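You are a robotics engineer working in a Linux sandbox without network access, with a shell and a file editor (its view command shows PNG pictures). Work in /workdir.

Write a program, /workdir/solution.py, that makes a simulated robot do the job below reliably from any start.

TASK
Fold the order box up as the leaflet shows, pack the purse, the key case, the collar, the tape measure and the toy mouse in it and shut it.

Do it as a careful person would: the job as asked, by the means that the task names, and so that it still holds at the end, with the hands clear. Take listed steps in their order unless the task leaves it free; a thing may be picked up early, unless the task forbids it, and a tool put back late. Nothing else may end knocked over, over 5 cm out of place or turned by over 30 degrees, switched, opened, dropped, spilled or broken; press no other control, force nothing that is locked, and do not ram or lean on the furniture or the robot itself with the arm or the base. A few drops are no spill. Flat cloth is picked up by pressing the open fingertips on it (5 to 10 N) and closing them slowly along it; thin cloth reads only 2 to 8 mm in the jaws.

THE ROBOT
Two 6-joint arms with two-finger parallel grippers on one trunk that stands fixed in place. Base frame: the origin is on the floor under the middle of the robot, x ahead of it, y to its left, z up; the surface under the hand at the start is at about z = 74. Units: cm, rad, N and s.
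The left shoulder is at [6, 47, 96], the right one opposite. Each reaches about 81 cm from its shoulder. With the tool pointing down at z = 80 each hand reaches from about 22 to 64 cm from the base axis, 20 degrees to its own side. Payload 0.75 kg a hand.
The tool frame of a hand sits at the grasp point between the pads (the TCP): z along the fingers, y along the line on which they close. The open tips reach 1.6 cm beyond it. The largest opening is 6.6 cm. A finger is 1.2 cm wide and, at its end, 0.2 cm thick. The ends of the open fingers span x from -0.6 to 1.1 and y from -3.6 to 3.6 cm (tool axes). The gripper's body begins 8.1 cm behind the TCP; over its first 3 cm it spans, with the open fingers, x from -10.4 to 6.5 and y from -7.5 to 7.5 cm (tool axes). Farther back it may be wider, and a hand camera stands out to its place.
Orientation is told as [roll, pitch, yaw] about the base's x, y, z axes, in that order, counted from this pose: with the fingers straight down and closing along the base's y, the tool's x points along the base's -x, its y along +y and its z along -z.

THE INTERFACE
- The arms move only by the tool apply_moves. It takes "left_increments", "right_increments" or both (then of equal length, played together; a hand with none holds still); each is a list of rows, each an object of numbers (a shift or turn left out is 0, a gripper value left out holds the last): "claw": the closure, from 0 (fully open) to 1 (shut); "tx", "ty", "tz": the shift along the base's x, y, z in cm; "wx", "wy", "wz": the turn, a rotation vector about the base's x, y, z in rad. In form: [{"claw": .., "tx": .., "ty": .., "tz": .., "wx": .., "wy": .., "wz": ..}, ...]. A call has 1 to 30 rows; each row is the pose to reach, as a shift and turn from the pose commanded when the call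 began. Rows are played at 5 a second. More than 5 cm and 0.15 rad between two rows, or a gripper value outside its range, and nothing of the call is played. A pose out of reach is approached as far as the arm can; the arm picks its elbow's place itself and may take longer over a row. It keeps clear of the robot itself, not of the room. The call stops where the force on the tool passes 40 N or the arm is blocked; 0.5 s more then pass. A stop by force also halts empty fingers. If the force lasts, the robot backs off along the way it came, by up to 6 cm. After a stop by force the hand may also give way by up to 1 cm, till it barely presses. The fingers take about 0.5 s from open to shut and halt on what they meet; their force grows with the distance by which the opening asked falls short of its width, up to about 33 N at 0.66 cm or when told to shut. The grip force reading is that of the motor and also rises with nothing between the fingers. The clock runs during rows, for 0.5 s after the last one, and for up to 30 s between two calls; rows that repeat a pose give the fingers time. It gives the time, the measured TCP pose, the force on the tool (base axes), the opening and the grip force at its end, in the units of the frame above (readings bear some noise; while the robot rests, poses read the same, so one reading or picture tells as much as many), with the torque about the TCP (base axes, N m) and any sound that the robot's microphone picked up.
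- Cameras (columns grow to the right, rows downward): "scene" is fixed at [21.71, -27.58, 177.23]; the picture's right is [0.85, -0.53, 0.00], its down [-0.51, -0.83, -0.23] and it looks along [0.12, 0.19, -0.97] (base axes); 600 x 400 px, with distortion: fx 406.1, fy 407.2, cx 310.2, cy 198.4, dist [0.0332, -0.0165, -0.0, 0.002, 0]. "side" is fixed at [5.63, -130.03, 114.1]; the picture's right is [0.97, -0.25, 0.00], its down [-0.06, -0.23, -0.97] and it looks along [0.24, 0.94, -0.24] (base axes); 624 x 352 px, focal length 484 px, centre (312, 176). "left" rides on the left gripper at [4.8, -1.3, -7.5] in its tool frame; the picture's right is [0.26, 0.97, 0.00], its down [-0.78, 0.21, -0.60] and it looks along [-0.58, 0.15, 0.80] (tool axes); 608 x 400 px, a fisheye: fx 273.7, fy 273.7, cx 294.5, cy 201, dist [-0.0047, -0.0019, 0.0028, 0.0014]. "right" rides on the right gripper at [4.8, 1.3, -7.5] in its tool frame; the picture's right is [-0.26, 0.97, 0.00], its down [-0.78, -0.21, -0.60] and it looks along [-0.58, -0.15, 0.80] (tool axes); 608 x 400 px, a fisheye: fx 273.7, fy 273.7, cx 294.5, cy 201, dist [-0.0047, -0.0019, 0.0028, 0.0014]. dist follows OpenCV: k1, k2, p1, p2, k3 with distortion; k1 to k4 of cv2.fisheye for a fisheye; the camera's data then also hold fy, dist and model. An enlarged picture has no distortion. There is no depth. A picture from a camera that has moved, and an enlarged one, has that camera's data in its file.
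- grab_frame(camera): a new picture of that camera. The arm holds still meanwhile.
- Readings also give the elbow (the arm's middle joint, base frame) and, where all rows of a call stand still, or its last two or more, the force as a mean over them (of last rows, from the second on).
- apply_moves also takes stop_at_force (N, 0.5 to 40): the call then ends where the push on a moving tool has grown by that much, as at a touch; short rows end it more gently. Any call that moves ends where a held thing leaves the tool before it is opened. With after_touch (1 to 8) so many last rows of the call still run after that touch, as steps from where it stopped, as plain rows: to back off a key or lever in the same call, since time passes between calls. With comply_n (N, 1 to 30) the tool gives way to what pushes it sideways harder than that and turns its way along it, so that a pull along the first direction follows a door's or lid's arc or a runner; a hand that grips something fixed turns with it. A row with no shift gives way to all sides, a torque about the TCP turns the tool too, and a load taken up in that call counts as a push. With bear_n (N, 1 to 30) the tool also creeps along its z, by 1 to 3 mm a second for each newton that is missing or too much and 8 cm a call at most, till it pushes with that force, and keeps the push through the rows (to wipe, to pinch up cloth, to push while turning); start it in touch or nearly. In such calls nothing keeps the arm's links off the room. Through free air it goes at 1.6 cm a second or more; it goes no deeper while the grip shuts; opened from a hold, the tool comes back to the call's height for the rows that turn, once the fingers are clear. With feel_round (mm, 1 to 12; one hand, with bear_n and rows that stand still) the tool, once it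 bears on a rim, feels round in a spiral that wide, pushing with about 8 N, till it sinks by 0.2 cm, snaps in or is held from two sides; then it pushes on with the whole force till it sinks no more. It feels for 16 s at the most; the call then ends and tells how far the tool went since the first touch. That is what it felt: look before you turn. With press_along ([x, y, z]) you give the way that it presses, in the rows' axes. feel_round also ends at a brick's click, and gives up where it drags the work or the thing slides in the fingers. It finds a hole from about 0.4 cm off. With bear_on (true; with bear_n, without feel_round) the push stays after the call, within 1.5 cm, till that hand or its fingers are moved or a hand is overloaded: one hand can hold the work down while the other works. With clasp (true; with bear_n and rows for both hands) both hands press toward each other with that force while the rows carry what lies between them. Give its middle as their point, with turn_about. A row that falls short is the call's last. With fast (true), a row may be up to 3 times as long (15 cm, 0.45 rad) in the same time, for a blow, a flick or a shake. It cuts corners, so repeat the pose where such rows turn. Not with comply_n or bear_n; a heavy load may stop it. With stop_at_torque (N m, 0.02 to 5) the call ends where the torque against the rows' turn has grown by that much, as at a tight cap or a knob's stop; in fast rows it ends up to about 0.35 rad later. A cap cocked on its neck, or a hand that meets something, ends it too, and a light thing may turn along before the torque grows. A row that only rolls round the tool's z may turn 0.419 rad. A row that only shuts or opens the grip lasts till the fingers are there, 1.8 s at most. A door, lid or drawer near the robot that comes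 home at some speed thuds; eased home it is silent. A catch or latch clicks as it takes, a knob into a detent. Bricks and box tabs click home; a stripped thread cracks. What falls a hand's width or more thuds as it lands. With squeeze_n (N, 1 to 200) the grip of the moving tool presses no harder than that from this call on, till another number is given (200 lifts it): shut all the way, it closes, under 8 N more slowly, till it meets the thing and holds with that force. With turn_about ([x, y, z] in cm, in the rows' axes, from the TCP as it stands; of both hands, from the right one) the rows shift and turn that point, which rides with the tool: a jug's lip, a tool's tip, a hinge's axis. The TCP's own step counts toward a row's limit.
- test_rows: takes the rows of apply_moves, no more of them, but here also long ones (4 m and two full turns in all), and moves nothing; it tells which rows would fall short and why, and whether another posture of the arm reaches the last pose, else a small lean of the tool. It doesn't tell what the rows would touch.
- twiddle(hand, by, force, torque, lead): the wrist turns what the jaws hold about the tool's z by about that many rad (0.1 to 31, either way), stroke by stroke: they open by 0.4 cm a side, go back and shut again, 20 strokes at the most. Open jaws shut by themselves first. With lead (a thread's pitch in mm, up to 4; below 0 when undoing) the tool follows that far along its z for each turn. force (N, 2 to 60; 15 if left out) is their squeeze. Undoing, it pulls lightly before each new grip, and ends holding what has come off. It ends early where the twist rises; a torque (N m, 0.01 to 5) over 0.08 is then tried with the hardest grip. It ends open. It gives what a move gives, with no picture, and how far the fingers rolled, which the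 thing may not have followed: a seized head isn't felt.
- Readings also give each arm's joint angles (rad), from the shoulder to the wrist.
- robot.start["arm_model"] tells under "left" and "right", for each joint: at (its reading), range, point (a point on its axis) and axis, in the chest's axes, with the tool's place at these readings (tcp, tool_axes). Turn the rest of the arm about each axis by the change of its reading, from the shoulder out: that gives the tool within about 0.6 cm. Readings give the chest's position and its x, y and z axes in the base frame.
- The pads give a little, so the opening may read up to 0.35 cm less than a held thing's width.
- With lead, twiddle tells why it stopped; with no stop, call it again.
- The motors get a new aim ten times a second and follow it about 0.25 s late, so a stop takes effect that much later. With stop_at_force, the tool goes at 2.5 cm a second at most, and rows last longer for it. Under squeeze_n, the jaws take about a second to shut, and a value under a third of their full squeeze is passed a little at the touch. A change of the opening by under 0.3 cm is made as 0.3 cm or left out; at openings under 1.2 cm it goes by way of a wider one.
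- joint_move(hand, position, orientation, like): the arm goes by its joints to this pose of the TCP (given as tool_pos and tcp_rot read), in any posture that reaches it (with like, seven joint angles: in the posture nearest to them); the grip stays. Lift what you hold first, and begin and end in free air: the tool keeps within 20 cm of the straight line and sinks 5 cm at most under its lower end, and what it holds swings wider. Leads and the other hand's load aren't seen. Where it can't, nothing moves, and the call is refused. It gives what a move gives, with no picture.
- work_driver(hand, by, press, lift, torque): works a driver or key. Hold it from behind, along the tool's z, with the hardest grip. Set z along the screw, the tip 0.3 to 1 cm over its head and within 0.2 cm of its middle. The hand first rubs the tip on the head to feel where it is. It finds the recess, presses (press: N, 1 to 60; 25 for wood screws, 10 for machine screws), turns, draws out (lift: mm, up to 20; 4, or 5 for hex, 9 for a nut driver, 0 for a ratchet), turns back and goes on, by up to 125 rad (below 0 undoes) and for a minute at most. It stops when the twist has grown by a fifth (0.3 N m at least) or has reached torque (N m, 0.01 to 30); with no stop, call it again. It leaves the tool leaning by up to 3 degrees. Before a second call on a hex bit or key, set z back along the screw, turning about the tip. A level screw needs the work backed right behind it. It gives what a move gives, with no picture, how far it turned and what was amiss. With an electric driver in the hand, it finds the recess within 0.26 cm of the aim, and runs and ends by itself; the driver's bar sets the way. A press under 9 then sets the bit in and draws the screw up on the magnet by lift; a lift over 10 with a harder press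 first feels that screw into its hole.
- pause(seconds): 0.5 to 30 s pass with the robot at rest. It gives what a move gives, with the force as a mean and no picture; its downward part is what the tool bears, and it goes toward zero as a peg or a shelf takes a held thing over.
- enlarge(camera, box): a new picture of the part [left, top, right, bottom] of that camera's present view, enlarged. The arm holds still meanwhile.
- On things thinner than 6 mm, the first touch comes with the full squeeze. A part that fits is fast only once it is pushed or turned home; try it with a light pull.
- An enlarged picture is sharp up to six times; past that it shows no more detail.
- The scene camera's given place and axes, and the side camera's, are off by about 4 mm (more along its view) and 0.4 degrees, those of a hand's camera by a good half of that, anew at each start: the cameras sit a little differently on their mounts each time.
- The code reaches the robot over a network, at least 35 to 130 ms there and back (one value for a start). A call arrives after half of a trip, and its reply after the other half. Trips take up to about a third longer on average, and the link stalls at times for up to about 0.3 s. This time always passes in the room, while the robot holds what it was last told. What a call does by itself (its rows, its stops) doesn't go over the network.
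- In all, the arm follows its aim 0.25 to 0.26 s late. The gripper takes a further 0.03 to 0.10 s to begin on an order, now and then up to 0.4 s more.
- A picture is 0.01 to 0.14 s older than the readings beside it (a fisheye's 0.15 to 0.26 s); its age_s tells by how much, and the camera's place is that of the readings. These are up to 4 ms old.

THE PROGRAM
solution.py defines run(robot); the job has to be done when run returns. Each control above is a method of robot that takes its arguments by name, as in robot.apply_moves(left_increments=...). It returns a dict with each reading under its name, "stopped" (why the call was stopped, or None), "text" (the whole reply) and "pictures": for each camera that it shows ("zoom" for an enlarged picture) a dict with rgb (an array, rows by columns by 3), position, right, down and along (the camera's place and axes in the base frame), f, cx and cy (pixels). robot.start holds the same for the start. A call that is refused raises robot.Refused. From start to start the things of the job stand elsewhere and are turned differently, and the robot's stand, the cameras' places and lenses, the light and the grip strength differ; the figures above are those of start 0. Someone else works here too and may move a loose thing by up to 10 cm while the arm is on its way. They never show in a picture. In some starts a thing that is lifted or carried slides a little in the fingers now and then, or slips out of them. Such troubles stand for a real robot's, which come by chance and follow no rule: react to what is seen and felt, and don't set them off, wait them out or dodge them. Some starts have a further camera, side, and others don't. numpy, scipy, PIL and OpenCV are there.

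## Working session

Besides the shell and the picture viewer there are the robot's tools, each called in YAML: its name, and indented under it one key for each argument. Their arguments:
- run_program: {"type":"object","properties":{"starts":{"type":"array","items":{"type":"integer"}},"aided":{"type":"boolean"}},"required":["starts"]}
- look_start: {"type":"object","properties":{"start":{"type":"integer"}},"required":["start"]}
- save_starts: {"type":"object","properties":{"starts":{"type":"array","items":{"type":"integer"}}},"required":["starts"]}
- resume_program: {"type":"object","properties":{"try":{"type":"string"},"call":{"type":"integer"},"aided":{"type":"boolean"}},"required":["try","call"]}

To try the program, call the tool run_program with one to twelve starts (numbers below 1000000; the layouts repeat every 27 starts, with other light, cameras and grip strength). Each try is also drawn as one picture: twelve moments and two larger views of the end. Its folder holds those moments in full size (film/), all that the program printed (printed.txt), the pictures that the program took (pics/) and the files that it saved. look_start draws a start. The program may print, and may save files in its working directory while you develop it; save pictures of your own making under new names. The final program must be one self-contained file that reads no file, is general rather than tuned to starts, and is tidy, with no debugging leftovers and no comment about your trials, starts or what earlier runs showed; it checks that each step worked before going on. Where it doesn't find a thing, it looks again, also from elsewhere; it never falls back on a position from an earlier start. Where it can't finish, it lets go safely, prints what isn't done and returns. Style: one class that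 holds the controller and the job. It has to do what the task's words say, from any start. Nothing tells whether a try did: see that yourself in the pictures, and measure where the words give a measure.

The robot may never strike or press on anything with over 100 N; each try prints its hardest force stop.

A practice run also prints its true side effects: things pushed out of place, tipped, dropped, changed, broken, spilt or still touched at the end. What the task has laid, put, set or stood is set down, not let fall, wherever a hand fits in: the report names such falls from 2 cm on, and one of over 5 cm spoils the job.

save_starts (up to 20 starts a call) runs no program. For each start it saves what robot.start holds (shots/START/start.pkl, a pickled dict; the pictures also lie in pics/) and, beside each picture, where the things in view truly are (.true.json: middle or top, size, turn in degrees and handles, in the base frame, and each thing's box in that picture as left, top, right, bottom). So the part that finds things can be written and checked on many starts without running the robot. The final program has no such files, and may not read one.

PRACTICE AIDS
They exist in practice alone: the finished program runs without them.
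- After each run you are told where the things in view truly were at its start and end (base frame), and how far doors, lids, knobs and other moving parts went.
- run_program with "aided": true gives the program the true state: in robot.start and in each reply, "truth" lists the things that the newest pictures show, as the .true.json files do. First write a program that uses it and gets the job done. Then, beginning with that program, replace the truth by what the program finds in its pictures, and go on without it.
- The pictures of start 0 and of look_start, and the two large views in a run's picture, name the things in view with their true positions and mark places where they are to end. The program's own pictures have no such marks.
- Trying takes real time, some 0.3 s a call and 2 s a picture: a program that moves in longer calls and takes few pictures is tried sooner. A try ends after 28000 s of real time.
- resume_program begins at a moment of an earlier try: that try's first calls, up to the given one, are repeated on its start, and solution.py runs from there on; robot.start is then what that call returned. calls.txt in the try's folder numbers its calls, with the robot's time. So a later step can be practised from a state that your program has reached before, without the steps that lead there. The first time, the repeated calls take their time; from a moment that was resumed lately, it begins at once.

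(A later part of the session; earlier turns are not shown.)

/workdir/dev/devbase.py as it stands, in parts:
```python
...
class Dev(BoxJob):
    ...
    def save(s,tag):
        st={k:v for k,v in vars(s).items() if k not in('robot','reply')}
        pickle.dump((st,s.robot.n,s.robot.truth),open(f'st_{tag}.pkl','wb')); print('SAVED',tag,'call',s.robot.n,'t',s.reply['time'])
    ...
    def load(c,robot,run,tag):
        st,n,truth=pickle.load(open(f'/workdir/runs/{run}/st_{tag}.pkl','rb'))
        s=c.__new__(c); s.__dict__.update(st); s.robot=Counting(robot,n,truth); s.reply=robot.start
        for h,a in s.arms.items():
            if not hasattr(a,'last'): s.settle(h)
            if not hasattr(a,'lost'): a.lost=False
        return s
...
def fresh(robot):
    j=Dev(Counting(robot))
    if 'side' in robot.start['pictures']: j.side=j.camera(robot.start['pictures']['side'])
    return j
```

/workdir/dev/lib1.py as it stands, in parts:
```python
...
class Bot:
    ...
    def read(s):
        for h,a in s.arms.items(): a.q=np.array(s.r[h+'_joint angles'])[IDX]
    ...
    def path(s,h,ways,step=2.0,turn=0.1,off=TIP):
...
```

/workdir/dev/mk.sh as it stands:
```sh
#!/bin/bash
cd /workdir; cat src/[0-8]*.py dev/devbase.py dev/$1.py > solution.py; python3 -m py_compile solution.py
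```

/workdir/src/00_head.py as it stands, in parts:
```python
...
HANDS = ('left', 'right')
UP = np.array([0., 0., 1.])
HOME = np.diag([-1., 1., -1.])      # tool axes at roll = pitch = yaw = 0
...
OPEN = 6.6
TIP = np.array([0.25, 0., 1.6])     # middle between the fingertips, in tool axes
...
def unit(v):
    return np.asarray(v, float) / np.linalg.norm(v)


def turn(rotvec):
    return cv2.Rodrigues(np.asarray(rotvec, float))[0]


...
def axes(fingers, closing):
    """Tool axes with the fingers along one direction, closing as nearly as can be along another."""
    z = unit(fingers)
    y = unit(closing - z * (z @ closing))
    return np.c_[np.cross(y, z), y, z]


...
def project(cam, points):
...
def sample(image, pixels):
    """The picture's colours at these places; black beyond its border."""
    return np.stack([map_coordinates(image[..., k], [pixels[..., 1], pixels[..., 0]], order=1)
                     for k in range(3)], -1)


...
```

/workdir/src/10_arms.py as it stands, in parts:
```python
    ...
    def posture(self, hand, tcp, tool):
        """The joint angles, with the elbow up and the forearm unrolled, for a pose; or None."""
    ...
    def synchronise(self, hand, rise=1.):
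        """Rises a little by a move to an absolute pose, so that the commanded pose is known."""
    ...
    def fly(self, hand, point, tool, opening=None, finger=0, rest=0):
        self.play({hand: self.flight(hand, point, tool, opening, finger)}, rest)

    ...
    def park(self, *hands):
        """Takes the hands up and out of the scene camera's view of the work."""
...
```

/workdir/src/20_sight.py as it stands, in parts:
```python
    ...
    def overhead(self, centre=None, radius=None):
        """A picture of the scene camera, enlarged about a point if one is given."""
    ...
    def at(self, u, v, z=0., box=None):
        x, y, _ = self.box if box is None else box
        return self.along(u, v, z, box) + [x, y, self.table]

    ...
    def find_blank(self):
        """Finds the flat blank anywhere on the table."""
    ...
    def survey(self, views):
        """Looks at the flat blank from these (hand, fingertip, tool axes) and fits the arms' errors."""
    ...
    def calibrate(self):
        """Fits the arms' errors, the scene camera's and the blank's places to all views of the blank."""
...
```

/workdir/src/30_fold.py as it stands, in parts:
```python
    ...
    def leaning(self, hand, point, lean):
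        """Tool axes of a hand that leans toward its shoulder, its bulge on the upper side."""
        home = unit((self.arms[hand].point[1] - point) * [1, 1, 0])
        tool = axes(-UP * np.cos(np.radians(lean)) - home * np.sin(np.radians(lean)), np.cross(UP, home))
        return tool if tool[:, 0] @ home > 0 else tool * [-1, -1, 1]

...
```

View /workdir/dev/v.png

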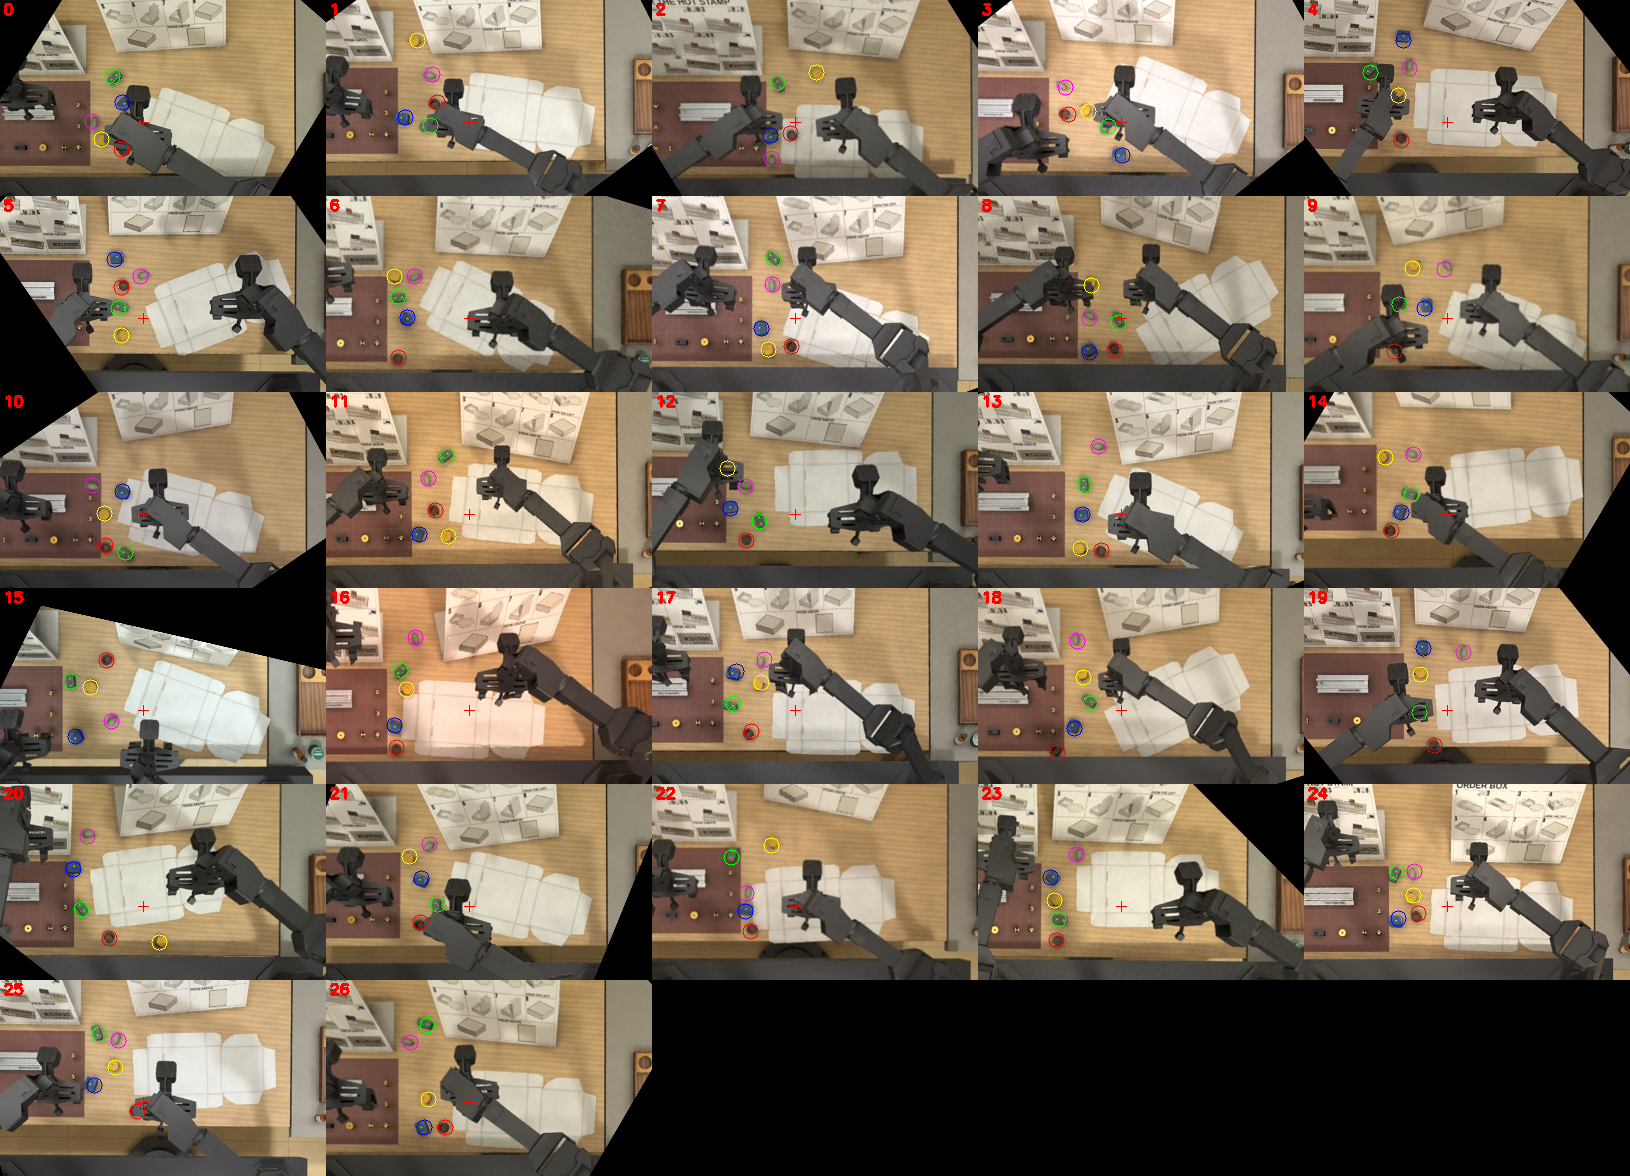

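```bash
cd /workdir && cat > dev/x5.py <<'E'
NAMES=('purse','key case','collar','tape measure','toy mouse')
def run(robot):
    import time
    j=fresh(robot); D={}
    def keep(k,cam):
        c=SimpleNamespace(**vars(cam)); c.image=c.image.round().astype(np.uint8); D[k]=c; return cam
    for h in HANDS: j.synchronise(h)
    j.park(*HANDS); j.find_blank(); print('blank',j.box,np.degrees(j.box[2]))
    snap=j.snap; j.snap=lambda h:keep(('survey',h,len(D)),snap(h))
    for h,sg in (('left',1),('right',-1)):
        views=[]
        for (u,v,z,lean,yaw) in [(-8,13,15,0,-70),(4,12,14,20,-130),(3,10,14,30,-80),(-10,7,14,20,10),(-6,20,12,0,-110),(-10,10,14,0,-20)]:
            p=j.at(u,v*sg-(6 if sg<0 else 0),z); p[0]=max(p[0],29); R=turn([-sg*np.radians(lean),0,0])@turn(np.radians(yaw*sg)*UP)@HOME
            for k in range(12):
                q=j.posture(h,p-R@TIP,R)
                if q is not None and q[2]>.6: views.append((h,p,R)); break
                p=p+2*unit([0,sg,0])
        j.survey(views); j.park(h)
    del j.snap
    print('box',j.box,np.degrees(j.box[2]),'table',j.table,'scene',j.scene_error[:3],np.degrees(j.scene_error[3:]),len(j.views),'misfit',np.sqrt((j.misfit**2).mean(1)))
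    keep('full',j.overhead()); T=j.robot.truth; print('true box',T['order box']['centre'],T['order box']['yaw']%360-180)
    keep('area',j.overhead(np.array([46.,14,74]),32))
    j.save('a')
    for n in NAMES:
        if n in T: keep(('zoom',n),j.overhead(np.array(T[n]['centre']),9))
    T0={k:dict(v) for k,v in T.items()}; D['T0']=T0
    for n in NAMES:
        if n not in T: print('unseen',n); continue
        p=np.array(T[n]['centre'])
        for lean in (0,10,20,30,35,40):
            R=j.leaning('left',p,lean); q=j.posture('left',p-R@TIP,R)
            if q is not None and q[2]>.5: break
        else: print('no reach',n); continue
        try: j.fly('left',p-R[:,2]*8+UP,R,OPEN,rest=2)
        except Trouble as e: print(n,e); continue
        keep(('hand',n),j.snap('left')); D['T',n]={k:dict(v) for k,v in T.items()}
        print(n,lean,'moved',[(k,np.round(np.subtract(T[k]['centre'],T0[k]['centre']),1)) for k in T0 if 'centre' in T0[k] and np.abs(np.subtract(T[k]['centre'],T0[k]['centre'])).max()>.3])
    pickle.dump(D,open('data.pkl','wb'))
E
dev/mk.sh x5
```

```text
(no output)
```

run_program:
  starts: [2,8,16,19]
  aided: true

```text
start 2: the program ran to its end; ended at 78 s after 48 calls; force stops 0; side effects: none; picture: runs/071_start2/film.png
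truly, at the start (base frame, cm): order box middle [31.0, -14.0, 74.1], turned 178.0 degrees; purse middle [32.9, 9.6, 74.9], turned 117.0 degrees; order box inside top [31.0, -14.1, 74.2], turned 178.0 degrees; key case middle [53.1, 6.6, 74.9], turned -153.0 degrees; collar middle [33.8, 1.6, 75.0], turned -94.0 degrees; tape measure middle [57.3, -8.4, 74.8], turned -54.0 degrees; toy mouse middle [24.0, 9.2, 74.9], turned -5.0 degrees; brass e type middle [36.8, 15.0, 75.1], turned -90.0 degrees; brass paw type middle [28.8, 15.0, 75.1], turned -90.0 degrees; order box inner wall middle [31.6, 3.0, 74.1], turned to 0.0 degrees (shut 90.0, open 0.0); order box wall top middle [31.5, 0.1, 74.1], turned to 0.0 degrees (shut 90.0, open 0.0); brass s type middle [44.8, 15.0, 75.1], turned -90.0 degrees; brass h type middle [28.8, 20.5, 75.1], turned -90.0 degrees; order box front wall middle [31.4, -2.8, 74.1], turned to -0.0 degrees (shut 90.0, open 0.0); order box left front ear middle [43.2, -3.2, 74.1], turned to 0.0 degrees (shut 90.0, open 0.0); order box right front ear middle [19.6, -2.4, 74.1], turned to -0.0 degrees (shut 90.0, open 0.0)
truly, at the end (base frame, cm): order box middle [31.0, -14.0, 74.1], turned 178.0 degrees; purse middle [32.9, 9.6, 74.9], turned 117.0 degrees; order box inside top [31.0, -14.1, 74.2], turned 178.0 degrees; key case middle [53.1, 6.6, 74.9], turned -153.0 degrees; collar middle [33.8, 1.6, 75.0], turned -94.0 degrees; tape measure middle [57.3, -8.4, 74.8], turned -54.0 degrees; toy mouse middle [24.0, 9.2, 74.9], turned -5.0 degrees; brass paw type middle [28.8, 15.0, 75.1], turned -90.0 degrees; order box inner wall middle [31.6, 3.0, 74.1], turned to 0.0 degrees (shut 90.0, open 0.0); brass h type middle [28.8, 20.5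, 75.1], turned -90.0 degrees; order box wall top middle [31.5, 0.1, 74.1], turned to 0.0 degrees (shut 90.0, open 0.0); order box right front ear middle [19.6, -2.4, 74.1], turned to -0.0 degrees (shut 90.0, open 0.0); brass e type middle [36.8, 15.0, 75.1], turned -90.0 degrees; order box front wall middle [31.4, -2.8, 74.1], turned to -0.0 degrees (shut 90.0, open 0.0); thumb nut middle [28.8, 29.0, 74.8], turned -90.0 degrees; brass s type middle [44.8, 15.0, 75.1], turned -90.0 degrees
truly, parts that move: order box inner wall turns from 90 (shut) to 0 (open) degrees: 0 at the start, 0 to 0 on the way, 0 at the end; order box wall top turns from 90 (shut) to 0 (open) degrees: 0 at the start, 0 to 0 on the way, 0 at the end; order box front wall turns from 90 (shut) to 0 (open) degrees: -0 at the start, -0 to -0 on the way, -0 at the end; order box left front ear turns from 90 (shut) to 0 (open) degrees: 0 at the start, 0 to 0 on the way, 0 at the end; order box right front ear turns from 90 (shut) to 0 (open) degrees: -0 at the start, -0 to -0 on the way, -0 at the end; order box back wall turns from 90 (shut) to 0 (open) degrees: -0 at the start, -0 to -0 on the way, -0 at the end; order box lid flap turns from 90 (shut) to 0 (open) degrees: 0 at the start, 0 to 0 on the way, 0 at the end; order box lid turns from 90 (shut) to 0 (open) degrees: -0 at the start, -0 to -0 on the way, -0 at the end
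blank [ 30.24 -14.28  -0.03] -1.8941070102557627
box [ 31.01 -14.08  -0.04] -2.1470532385610355 table 73.98472813454168 scene [ 0.38 -0.29  0.38] [ 0.27 -0.25 -0.22] 14 misfit [0.13 0.47 1.52 3.3  0.72 1.07 0.71 0.07 0.71 0.2  0.95 0.31 0.45 0.2 ]
true box [31.0, -14.0, 74.1] -2.0
SAVED a call 35 t 65.3
purse 0 moved []
key case 10 moved []
collar 0 moved []
no reach tape measure
toy mouse 0 moved []

start 8: the program ran to its end; ended at 79 s after 50 calls; force stops 0; side effects: none; picture: runs/071_start8/film.png
truly, at the start (base frame, cm): order box middle [35.6, -26.8, 74.1], turned -149.0 degrees; purse middle [24.8, 12.1, 74.9], turned 122.0 degrees; order box inside top [35.6, -26.9, 74.2], turned -149.0 degrees; key case middle [36.4, 0.9, 74.9], turned 31.0 degrees; collar middle [25.7, 2.5, 74.8], turned -122.0 degrees; tape measure middle [50.7, 11.5, 74.8], turned 25.0 degrees; toy mouse middle [38.0, 12.0, 74.9], turned 65.0 degrees; brass e type middle [36.8, 20.0, 75.1], turned -90.0 degrees; brass paw type middle [28.8, 20.0, 75.1], turned -90.0 degrees; brass s type middle [44.8, 20.0, 75.1], turned -90.0 degrees; brass h type middle [28.8, 25.5, 75.1], turned -90.0 degrees; order box wall top middle [28.4, -14.7, 74.1], turned to -0.0 degrees (shut 90.0, open 0.0); order box front wall middle [29.9, -17.2, 74.1], turned to -0.0 degrees (shut 90.0, open 0.0); order box inner wall middle [26.9, -12.2, 74.1], turned to -0.0 degrees (shut 90.0, open 0.0); order box left front ear middle [40.0, -11.2, 74.1], turned to -0.0 degrees (shut 90.0, open 0.0); order box left side middle [45.7, -20.8, 74.1], turned to -0.0 degrees (shut 90.0, open 0.0)
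truly, at the end (base frame, cm): order box middle [35.6, -26.8, 74.1], turned -149.0 degrees; purse middle [24.8, 12.1, 74.9], turned 122.0 degrees; order box inside top [35.6, -26.9, 74.2], turned -149.0 degrees; key case middle [36.4, 0.9, 74.9], turned 31.0 degrees; collar middle [25.7, 2.5, 74.8], turned -122.0 degrees; tape measure middle [50.7, 11.5, 74.8], turned 25.0 degrees; toy mouse middle [38.0, 12.0, 74.9], turned 65.0 degrees; brass e type middle [36.8, 20.0, 75.1], turned -90.0 degrees; brass s type middle [44.8, 20.0, 75.1], turned -90.0 degrees; brass paw type middle [28.8, 20.0, 75.1], turned -90.0 degrees; brass h type middle [28.8, 25.5, 75.1], turned -90.0 degrees; thumb nut middle [28.8, 34.0, 74.8], turned -90.0 degrees; order box left front ear middle [40.0, -11.2, 74.1], turned to -0.0 degrees (shut 90.0, open 0.0); order box inner wall middle [26.9, -12.2, 74.1], turned to -0.0 degrees (shut 90.0, open 0.0); type holder middle [42.8, 39.5, 76.0], turned -90.0 degrees; order box wall top middle [28.4, -14.7, 74.1], turned to -0.0 degrees (shut 90.0, open 0.0)
truly, parts that move: order box wall top turns from 90 (shut) to 0 (open) degrees: -0 at the start, -0 to -0 on the way, -0 at the end; order box front wall turns from 90 (shut) to 0 (open) degrees: -0 at the start, -0 to -0 on the way, -0 at the end; order box inner wall turns from 90 (shut) to 0 (open) degrees: -0 at the start, -0 to -0 on the way, -0 at the end; order box left front ear turns from 90 (shut) to 0 (open) degrees: -0 at the start, -0 to -0 on the way, -0 at the end; order box left side turns from 90 (shut) to 0 (open) degrees: -0 at the start, -0 to -0 on the way, -0 at the end; order box right back ear turns from 90 (shut) to 0 (open) degrees: 0 at the start, 0 to 0 on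 the way, 0 at the end; order box right lid wing turns from 90 (shut) to 0 (open) degrees: 0 at the start, 0 to 0 on the way, 0 at the end; order box right side turns from 90 (shut) to 0 (open) degrees: -0 at the start, -0 to -0 on the way, -0 at the end
blank [ 36.55 -26.85   0.53] 30.57323537746569
box [ 36.13 -27.09   0.54] 30.712560631569417 table 74.16054854091433 scene [ 0.22 -0.44 -0.33] [0.04 0.15 0.13] 14 misfit [1.24 0.73 0.41 0.41 0.39 0.82 0.91 1.05 0.59 0.6  0.43 0.79 0.47 0.9 ]
true box [35.6, -26.8, 74.1] 31.0
SAVED a call 35 t 64.7
purse 0 moved []
key case 0 moved []
collar 0 moved []
tape measure 0 moved []
toy mouse 0 moved []

start 16: the program ran to its end; ended at 78 s after 49 calls; force stops 0; side effects: none; picture: runs/071_start16/film.png
truly, at the start (base frame, cm): order box middle [35.0, 6.0, 74.1], turned 176.0 degrees; purse middle [32.0, 28.5, 75.1], turned -114.0 degrees; order box inside top [34.9, 5.9, 74.2], turned 176.0 degrees; key case middle [53.2, 26.3, 74.9], turned -47.0 degrees; collar middle [23.5, 28.0, 74.8], turned -140.0 degrees; tape measure middle [46.1, 23.9, 75.0], turned 107.0 degrees; toy mouse middle [65.9, 20.5, 74.9], turned -165.0 degrees; order box back wall middle [34.1, -5.2, 74.1], turned to -0.0 degrees (shut 90.0, open 0.0); order box left back ear middle [45.9, -5.9, 74.1], turned to 0.0 degrees (shut 90.0, open 0.0); order box right back ear middle [22.4, -4.2, 74.1], turned to 0.0 degrees (shut 90.0, open 0.0); order box left side middle [46.7, 5.1, 74.1], turned to 0.0 degrees (shut 90.0, open 0.0); order box lid middle [33.4, -15.9, 74.1], turned to 0.0 degrees (shut 90.0, open 0.0); order box right side middle [23.2, 6.8, 74.1], turned to -0.0 degrees (shut 90.0, open 0.0);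 order box left lid wing middle [44.2, -17.1, 74.1], turned to 0.0 degrees (shut 90.0, open 0.0); order box front wall middle [35.8, 17.1, 74.1], turned to -0.0 degrees (shut 90.0, open 0.0); order box right lid wing middle [22.5, -15.5, 74.1], turned to 0.0 degrees (shut 90.0, open 0.0)
truly, at the end (base frame, cm): order box middle [35.0, 6.0, 74.1], turned 176.0 degrees; purse middle [32.0, 28.5, 75.1], turned -114.0 degrees; order box inside top [34.9, 5.9, 74.2], turned 176.0 degrees; key case middle [53.2, 26.3, 74.9], turned -47.0 degrees; collar middle [23.5, 28.0, 74.8], turned -140.0 degrees; tape measure middle [46.1, 23.9, 75.0], turned 107.0 degrees; toy mouse middle [65.9, 20.5, 74.9], turned -165.0 degrees; order box left front ear middle [47.5, 16.2, 74.1], turned to -0.0 degrees (shut 90.0, open 0.0); brass s type middle [44.8, 35.0, 75.1], turned -90.0 degrees; order box left side middle [46.7, 5.1, 74.1], turned to 0.0 degrees (shut 90.0, open 0.0); oil bottle middle [22.3, -58.3, 77.9], turned -90.0 degrees; order box inner wall middle [36.2, 22.9, 74.1], turned to -0.0 degrees (shut 90.0, open 0.0); order box wall top middle [36.0, 20.1, 74.1], turned to -0.0 degrees (shut 90.0, open 0.0); order box front wall middle [35.8, 17.1, 74.1], turned to -0.0 degrees (shut 90.0, open 0.0); dubbin tin middle [22.3, -65.5, 75.4], turned -90.0 degrees; brass e type middle [36.8, 35.0, 75.1], turned -90.0 degrees
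truly, parts that move: order box back wall turns from 90 (shut) to 0 (open) degrees: -0 at the start, -0 to -0 on the way, -0 at the end; order box left back ear turns from 90 (shut) to 0 (open) degrees: 0 at the start, 0 to 0 on the way, 0 at the end; order box right back ear turns from 90 (shut) to 0 (open) degrees: 0 at the start, 0 to 0 on the way, 0 at the end; order box left side turns from 90 (shut) to 0 (open) degrees: 0 at the start, 0 to 0 on the way, 0 at the end; order box lid turns from 90 (shut) to 0 (open) degrees: 0 at the start, 0 to 0 on the way, 0 at the end; order box right side turns from 90 (shut) to 0 (open) degrees: -0 at the start, -0 to -0 on the way, -0 at the end; order box left lid wing turns from 90 (shut) to 0 (open) degrees: 0 at the start, 0 to 0 on the way, 0 at the end; order box front wall turns from 90 (shut) to 0 (open) degrees: -0 at the start, -0 to -0 on the way, -0 at the end
blank [34.55  5.98 -0.07] -3.7381407606947814
box [35.19  6.13 -0.07] -4.004721017335199 table 73.93913182093083 scene [-0.02 -0.13 -0.12] [ 0.22 -0.43 -0.15] 14 misfit [0.12 0.58 0.51 0.51 0.51 0.42 0.3  0.06 0.68 0.6  0.54 0.37 0.42 0.5 ]
true box [35.0, 6.0, 74.1] -4.0
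SAVED a call 34 t 64.0
purse 0 moved []
key case 0 moved []
collar 0 moved []
tape measure 0 moved []
toy mouse 20 moved []

start 19: the program ran to its end; ended at 76 s after 48 calls; force stops 0; side effects: none; picture: runs/071_start19/film.png
truly, at the start (base frame, cm): order box middle [40.3, -15.5, 74.1], turned -176.0 degrees; purse middle [61.7, 9.2, 74.9], turned 176.0 degrees; order box inside top [40.3, -15.6, 74.2], turned -176.0 degrees; key case middle [37.3, 10.4, 74.9], turned -8.0 degrees; collar middle [24.5, 4.7, 74.8], turned -133.0 degrees; tape measure middle [51.9, 10.2, 74.8], turned 99.0 degrees; toy mouse middle [60.1, -6.5, 74.9], turned -5.0 degrees; order box front wall middle [39.6, -4.4, 74.1], turned to -0.0 degrees (shut 90.0, open 0.0); order box right side middle [28.5, -16.3, 74.1], turned to 0.0 degrees (shut 90.0, open 0.0); order box wall top middle [39.4, -1.4, 74.1], turned to -0.0 degrees (shut 90.0, open 0.0); order box left side middle [52.1, -14.7, 74.1], turned to 0.0 degrees (shut 90.0, open 0.0); order box back wall middle [41.1, -26.7, 74.1], turned to -0.0 degrees (shut 90.0, open 0.0); order box right front ear middle [27.8, -5.2, 74.1], turned to -0.0 degrees (shut 90.0, open 0.0); brass paw type middle [33.8, 20.0, 75.1], turned -90.0 degrees; order box inner wall middle [39.2, 1.4, 74.1], turned to -0.0 degrees (shut 90.0, open 0.0); order box left front ear middle [51.3, -3.6, 74.1], turned to -0.0 degrees (shut 90.0, open 0.0)
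truly, at the end (base frame, cm): order box middle [40.3, -15.5, 74.1], turned -176.0 degrees; purse middle [61.7, 9.2, 74.9], turned 176.0 degrees; order box inside top [40.3, -15.6, 74.2], turned -176.0 degrees; key case middle [37.3, 10.4, 74.9], turned -8.0 degrees; collar middle [24.5, 4.7, 74.8], turned -133.0 degrees; tape measure middle [51.9, 10.2, 74.8], turned 99.0 degrees; toy mouse middle [60.1, -6.5, 74.9], turned -5.0 degrees; brass s type middle [49.8, 20.0, 75.1], turned -90.0 degrees; brass e type middle [41.8, 20.0, 75.1], turned -90.0 degrees; order box left front ear middle [51.3, -3.6, 74.1], turned to -0.0 degrees (shut 90.0, open 0.0); order box inner wall middle [39.2, 1.4, 74.1], turned to -0.0 degrees (shut 90.0, open 0.0); order box wall top middle [39.4, -1.4, 74.1], turned to -0.0 degrees (shut 90.0, open 0.0); order box front wall middle [39.6, -4.4, 74.1], turned to -0.0 degrees (shut 90.0, open 0.0); brass paw type middle [33.8, 20.0, 75.1], turned -90.0 degrees; brass h type middle [33.8, 25.5, 75.1], turned -90.0 degrees; order box left side middle [52.1, -14.7, 74.1], turned to 0.0 degrees (shut 90.0, open 0.0)
truly, parts that move: order box front wall turns from 90 (shut) to 0 (open) degrees: -0 at the start, -0 to -0 on the way, -0 at the end; order box right side turns from 90 (shut) to 0 (open) degrees: 0 at the start, 0 to 0 on the way, 0 at the end; order box wall top turns from 90 (shut) to 0 (open) degrees: -0 at the start, -0 to -0 on the way, -0 at the end; order box left side turns from 90 (shut) to 0 (open) degrees: 0 at the start, 0 to 0 on the way, 0 at the end; order box back wall turns from 90 (shut) to 0 (open) degrees: -0 at the start, -0 to -0 on the way, -0 at the end; order box right front ear turns from 90 (shut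) to 0 (open) degrees: -0 at the start, -0 to -0 on the way, -0 at the end; order box inner wall turns from 90 (shut) to 0 (open) degrees: -0 at the start, -0 to -0 on the way, -0 at the end; order box left front ear turns from 90 (shut) to 0 (open) degrees: -0 at the start, -0 to -0 on the way, -0 at the end
blank [ 40.57 -15.32   0.07] 3.79323938371578
box [ 40.63 -15.26   0.07] 3.813422882798422 table 74.02868497387674 scene [0.07 0.03 0.09] [ 0.01 -0.03  0.01] 14 misfit [0.64 0.71 0.62 1.66 0.46 0.54 1.14 0.74 1.04 2.28 2.47 2.79 2.44 1.93]
true box [40.3, -15.5, 74.1] 4.0
SAVED a call 35 t 63.9
purse 30 moved []
key case 0 moved []
collar 0 moved []
tape measure 0 moved []
no reach toy mouse
```

```bash
cd /workdir && cat > dev/lib.py <<'E'
import json,glob,numpy as np,cv2,sys,pickle,os
sys.dont_write_bytecode=True
exec(''.join(open(f).read() for f in sorted(glob.glob('/workdir/src/[0-8]*.py')))+open('/workdir/dev/devbase.py').read())
class Nothing:
    start={}; Refused=RuntimeError
def state(run,tag='a'):
    return Dev.load(Nothing(),run,tag)
def data(run):
    D=pickle.load(open(f'/workdir/runs/{run}/data.pkl','rb'))
    for k,c in D.items():
        if hasattr(c,'image'): c.image=c.image.astype(np.float32)
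    return D
NAMES=('purse','key case','collar','tape measure','toy mouse')
E
cat > /tmp/a.py <<'E'
exec(open('/workdir/dev/lib.py').read())
for r in ('071_start19','071_start2','071_start8'):
    j=state(r); 
    for k in range(3):
        j.calibrate(); print(r,j.box,np.sqrt((j.misfit**2).mean(1)))
    print(j.misfit)
    for h,a in j.arms.items(): print(h,np.degrees(a.error[:18]).reshape(3,6),a.error[18:21],np.degrees(a.error[21:]))
    print(j.places)
rows=[]
for r in sorted(glob.glob('/workdir/runs/071*')):
    D=data(os.path.basename(r)); row=[]
    for k in ['full','area']+[('hand',n) for n in NAMES[2:]]:
        row.append(cv2.resize(D[k].image,(400,266)) if k in D else np.zeros((266,400,3)))
    rows.append(np.hstack(row))
cv2.imwrite('/workdir/dev/v.png',np.vstack(rows)[...,::-1])
E
python3 /tmp/a.py
```

```text
071_start19 [ 40.83 -15.24   0.07] [0.07 0.29 0.65 0.84 0.45 0.19 0.37 0.09 0.23 0.28 0.3  0.4  0.45 0.21]
071_start19 [ 40.83 -15.24   0.07] [0.07 0.29 0.65 0.84 0.45 0.19 0.37 0.09 0.23 0.28 0.3  0.4  0.45 0.21]
071_start19 [ 40.83 -15.24   0.07] [0.07 0.29 0.65 0.84 0.45 0.19 0.37 0.09 0.23 0.28 0.3  0.4  0.45 0.21]
[[-0.01 -0.04 -0.01  0.04  0.16  0.04]
 [ 0.01 -0.46  0.33  0.08 -0.37  0.24]
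 [ 1.09  0.98 -0.38 -0.1   0.45  0.14]
 [-0.69 -1.1   1.48  0.14 -0.53 -0.28]
 [ 0.21  0.01 -0.92 -0.15  0.36  0.4 ]
 [ 0.13 -0.05 -0.29 -0.08  0.17 -0.28]
 [-0.6   0.65 -0.19 -0.05 -0.15 -0.05]
 [ 0.04  0.03  0.04  0.04  0.19  0.02]
 [-0.33  0.12  0.15  0.42  0.02  0.06]
 [-0.19 -0.21  0.33  0.32  0.41  0.01]
 [ 0.18 -0.15 -0.37 -0.37 -0.44  0.12]
 [-0.38 -0.36  0.34  0.29  0.47 -0.49]
 [ 0.24  0.26 -0.64 -0.78 -0.27  0.13]
 [ 0.38  0.23  0.1  -0.03 -0.13  0.23]]
left [[ 0.1   0.24 -0.52 -1.62  0.1   6.87]
 [ 0.02 -0.    0.01 -0.01  0.03  0.05]
 [ 0.   -0.01  0.25 -0.03 -0.01  0.  ]] [ 0.06 -0.05  0.22] [-0.13 -0.06 -0.03]
right [[-0.32 -0.13 -0.23  2.14 -2.2   0.61]
 [-0.    0.03  0.04 -0.02 -0.02 -0.03]
 [-0.    0.22  0.43  0.01  0.03 -0.  ]] [-0.05 -0.07 -0.15] [-0.05  0.18  0.01]
[array([ 40.83, -15.24,   0.07]), array([ 40.83, -15.24,   0.07])]
071_start2 [ 31.01 -14.08  -0.04] [0.14 0.47 1.51 3.3  0.72 1.07 0.71 0.07 0.71 0.21 0.95 0.31 0.45 0.2 ]
071_start2 [ 31.01 -14.08  -0.04] [0.14 0.47 1.51 3.3  0.72 1.07 0.71 0.07 0.71 0.21 0.95 0.31 0.45 0.2 ]
071_start2 [ 31.01 -14.08  -0.04] [0.14 0.47 1.51 3.3  0.72 1.07 0.71 0.07 0.71 0.21 0.95 0.31 0.45 0.2 ]
[[ 0.05 -0.01 -0.06  0.29  0.15  0.07]
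 [ 0.11  0.18  0.18 -0.73 -0.45  0.71]
 [ 3.42  0.91 -0.21 -0.9   0.54  0.02]
 [-0.83  0.01  6.55  4.09  1.78  1.4 ]
 [-0.46 -0.23 -0.4  -0.25 -1.6  -0.26]
 [-1.04 -1.37 -1.78  0.38 -0.53 -0.61]
 [ 0.23  0.29 -0.28  0.29 -0.   -1.65]
 [-0.01 -0.02  0.09  0.09  0.13  0.03]
 [-0.87 -0.16 -1.01 -0.65 -0.67 -0.62]
 [ 0.2  -0.05  0.01 -0.11  0.25  0.37]
 [ 0.67 -0.9   1.75 -0.35  0.42 -0.93]
 [ 0.57  0.16  0.29 -0.07  0.25  0.24]
 [-0.12  0.96 -0.35 -0.16 -0.06  0.33]
 [-0.4   0.15 -0.17  0.02 -0.12 -0.16]]
left [[ 0.91 -0.13 -0.04 -1.78 -1.08  1.19]
 [ 0.08  0.01  0.02 -0.01 -0.06  0.08]
 [ 0.   -0.17  0.3  -0.05  0.1   0.  ]] [-0.07 -0.12 -0.11] [-0.05  0.15  0.02]
right [[-0.03  0.46 -0.65 -0.21  0.46 -3.76]
 [-0.03 -0.02 -0.04 -0.01 -0.01 -0.02]
 [ 0.    0.11  0.61  0.04  0.01 -0.  ]] [-0.22  0.1  -0.03] [ 0.08  0.13 -0.05]
[array([ 31.01, -14.07,  -0.04]), array([ 31.01, -14.08,  -0.04])]
071_start8 [ 36.33 -26.95   0.53] [0.31 0.78 0.34 0.4  0.22 0.64 0.78 0.16 0.44 0.39 0.35 0.49 0.41 0.6 ]
071_start8 [ 36.33 -26.95   0.53] [0.31 0.78 0.34 0.4  0.22 0.64 0.78 0.16 0.44 0.39 0.35 0.49 0.41 0.6 ]
071_start8 [ 36.33 -26.95   0.53] [0.31 0.78 0.34 0.4  0.22 0.64 0.78 0.16 0.44 0.39 0.35 0.49 0.41 0.6 ]
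[[-0.01 -0.16  0.23  0.13  0.59  0.35]
 [ 1.21  0.9  -0.4   0.48  0.04  1.  ]
 [ 0.24  0.2  -0.39 -0.09 -0.49 -0.45]
 [-0.44 -0.77 -0.27  0.14  0.17 -0.19]
 [ 0.35 -0.15  0.14  0.31 -0.06  0.16]
 [-1.24 -0.58 -0.49 -0.47  0.21 -0.31]
 [-0.14  0.63  1.65 -0.67 -0.13 -0.13]
 [ 0.09  0.12 -0.21  0.05  0.27  0.09]
 [-0.05 -0.5  -0.57  0.34 -0.64 -0.26]
 [ 0.83  0.26  0.03 -0.11 -0.02  0.36]
 [-0.17  0.6   0.18 -0.24  0.51  0.07]
 [-0.09 -0.37 -0.4   0.41  0.9  -0.37]
 [-0.89 -0.24 -0.22 -0.21  0.13 -0.17]
 [ 0.27  0.21  0.86  0.07 -0.96  0.62]]
left [[-0.93 -0.63 -0.28  2.56 -1.15 -3.18]
 [ 0.04 -0.   -0.01  0.06  0.01  0.01]
 [ 0.    0.18  0.56  0.   -0.01 -0.  ]] [-0.06  0.1   0.18] [ 0.08 -0.18  0.01]
right [[ 0.21 -0.39  0.14 -0.58 -1.94  1.53]
 [-0.02  0.03 -0.03 -0.02  0.    0.02]
 [ 0.    0.17  0.33 -0.03 -0.06 -0.  ]] [-0.05 -0.02  0.14] [-0.12 -0.1   0.01]
[array([ 36.32, -26.97,   0.53]), array([ 36.33, -26.95,   0.53])][ WARN:0@6.130] global loadsave.cpp:1063 imwrite_ Unsupported depth image for selected encoder is fallbacked to CV_8U.
```

View /workdir/dev/v.png

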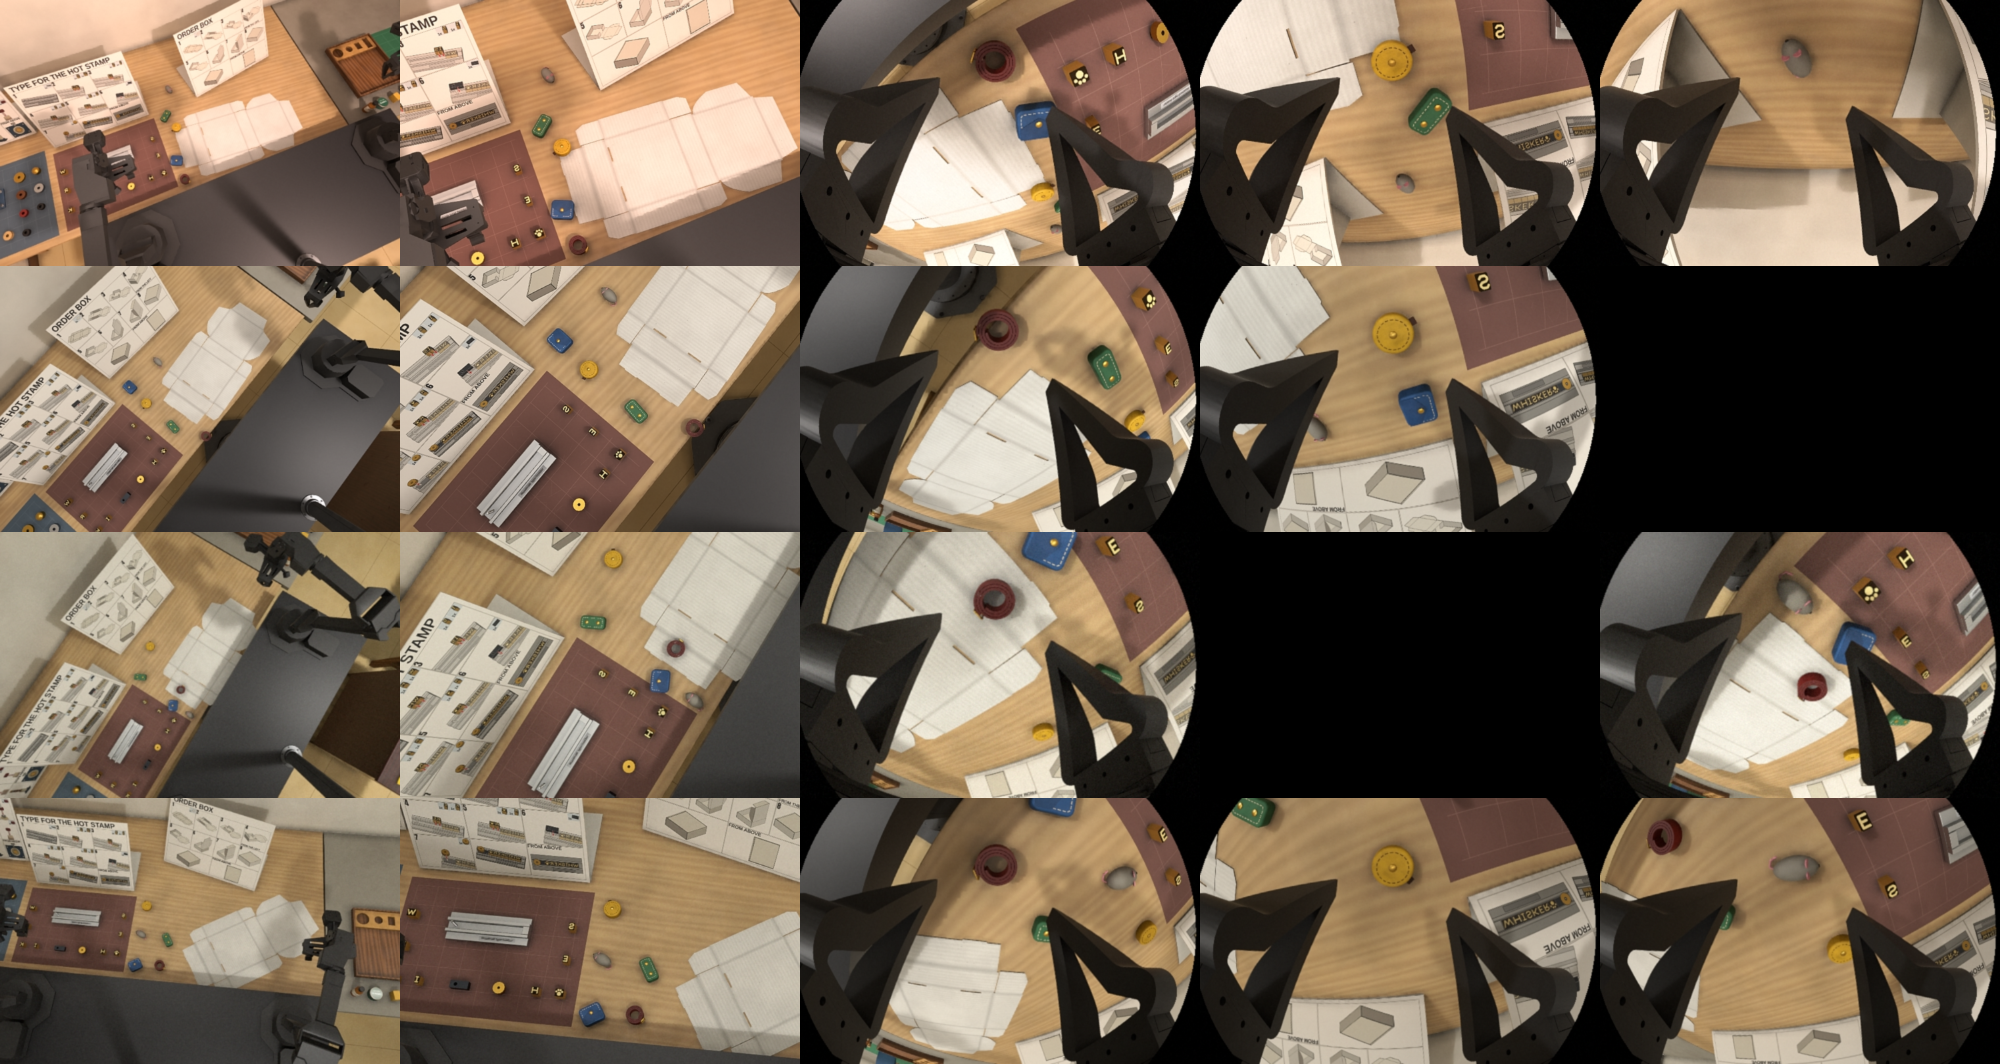

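```bash
cd /workdir && cat > /tmp/a.py <<'E'
exec(open('/workdir/dev/lib.py').read())
def whiteness(j,cam):
    u,v=np.meshgrid(np.arange(-13,13.),np.arange(-28,13.)); P=j.at(u,v).reshape(-1,3); P=P[(P-cam.position)@cam.axes[:,2]>3]
    c=sample(cam.image,project(cam,P)); c=c[c[:,1]>.75*np.percentile(c[:,1],95)]; return np.median(c,0)
rows=[]
for r in sorted(glob.glob('/workdir/runs/071*')):
    r=os.path.basename(r); D=data(r); j=state(r); row=[]
    W={'scene':whiteness(j,D['full'])}; ws=[whiteness(j,c) for k,c in D.items() if k[0]=='survey' and k[1]=='left']; W['left']=np.median(ws,0)
    print(r,W['scene'].round(),whiteness(j,D['area']).round(),np.round(ws))
    for n in NAMES:
        p=np.array(D['T0'][n]['centre']); g=np.arange(-4,4,1/20); x,y=np.meshgrid(g,g,indexing='ij'); P=np.stack([p[0]+x,p[1]+y,0*x+75.],-1); s=f'{n:14s}'
        for k,w in ((('zoom',n),'scene'),(('hand',n),'left')):
            if k not in D: row.append(np.zeros((160,160,3))); continue
            im=(sample(D[k].image,project(D[k],P))+4)/W[w]; row.append(im*220); rr=np.hypot(x,y)
            m=(rr<1.0) if n!='collar' else (rr>1.4)&(rr<1.8)
            for mm in (m,rr>3.4):
                q=np.median(im[mm],0); s+=' | %5.2f %5.2f %4.2f'%(np.log(q[0]/q[1]),np.log(q[2]/q[1]),q.max())
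        print(s)
    rows.append(np.hstack(row))
cv2.imwrite('/workdir/dev/v.png',np.vstack(rows)[...,::-1].clip(0,255).astype('u1'))
E
python3 /tmp/a.py
```

```text
071_start16 [255. 226. 203.] [254. 227. 204.] [[254. 245. 231.]
 [247. 231. 214.]
 [241. 225. 209.]
 [244. 228. 212.]
 [254. 247. 231.]
 [243. 228. 211.]]
purse          | -0.25  0.36 0.56 |  0.16 -0.25 0.80 | -0.33  0.35 0.46 |  0.10 -0.24 0.65
key case       | -0.40 -0.30 0.47 |  0.21 -0.28 0.77 | -0.43 -0.32 0.34 |  0.20 -0.29 0.60
collar         |  0.48  0.00 0.38 |  0.23 -0.25 0.63 |  0.51 -0.04 0.30 |  0.21 -0.25 0.57
tape measure   |  0.27 -1.06 0.96 |  0.20 -0.27 0.85 |  0.24 -1.12 0.80 |  0.17 -0.28 0.73
toy mouse      |  0.12 -0.05 0.59 |  0.21 -0.31 0.80 |  0.10 -0.06 0.47 |  0.20 -0.32 0.69
071_start19 [220. 209. 194.] [223. 212. 197.] [[234. 229. 216.]
 [229. 223. 210.]
 [243. 237. 223.]
 [233. 228. 214.]
 [241. 236. 222.]
 [218. 213. 200.]]
purse          | -0.34  0.41 0.59 |  0.16 -0.26 0.82 | -0.38  0.41 0.53 |  0.16 -0.28 0.79
key case       | -0.44 -0.26 0.56 |  0.15 -0.25 0.86 | -0.45 -0.31 0.44 |  0.16 -0.28 0.74
collar         |  0.45 -0.02 0.43 |  0.19 -0.25 0.62 |  0.55 -0.01 0.40 |  0.18 -0.27 0.66
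tape measure   |  0.23 -0.99 0.97 |  0.16 -0.26 0.87 |  0.24 -1.06 0.81 |  0.17 -0.28 0.74
toy mouse      |  0.02 -0.05 0.69 |  0.16 -0.26 0.89
071_start2 [207. 201. 184.] [209. 203. 186.] [[244. 238. 222.]
 [212. 207. 191.]
 [218. 213. 197.]
 [212. 207. 192.]
 [242. 236. 219.]
 [210. 205. 189.]]
purse          | -0.31  0.39 0.62 |  0.15 -0.24 0.80 | -0.34  0.39 0.53 |  0.15 -0.24 0.69
key case       | -0.45 -0.28 0.56 |  0.16 -0.26 0.87 | -0.46 -0.30 0.47 |  0.17 -0.28 0.76
collar         |  0.48  0.01 0.48 |  0.00  0.00 1.01 |  0.57 -0.01 0.42 |  0.01 -0.00 0.98
tape measure   |  0.22 -1.04 0.96 |  0.16 -0.26 0.91
toy mouse      |  0.02 -0.04 0.67 |  0.18 -0.26 0.65 |  0.03 -0.04 0.65 |  0.24 -0.15 0.58
071_start8 [189. 182. 166.] [193. 186. 170.] [[208. 199. 182.]
 [215. 207. 189.]
 [207. 198. 181.]
 [203. 194. 178.]
 [208. 199. 182.]
 [213. 204. 188.]]
purse          | -0.33  0.40 0.60 |  0.18 -0.24 0.68 | -0.34  0.40 0.51 |  0.17 -0.23 0.55
key case       | -0.45 -0.28 0.57 |  0.16 -0.26 0.89 | -0.48 -0.29 0.51 |  0.16 -0.26 0.84
collar         |  0.50 -0.01 0.43 |  0.17 -0.26 0.84 |  0.49 -0.05 0.38 |  0.17 -0.26 0.76
tape measure   |  0.23 -1.07 0.99 |  0.16 -0.28 0.91 |  0.23 -1.07 0.81 |  0.16 -0.27 0.75
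toy mouse      |  0.02 -0.04 0.68 |  0.16 -0.27 0.91 |  0.07 -0.03 0.57 |  0.16 -0.27 0.78
```

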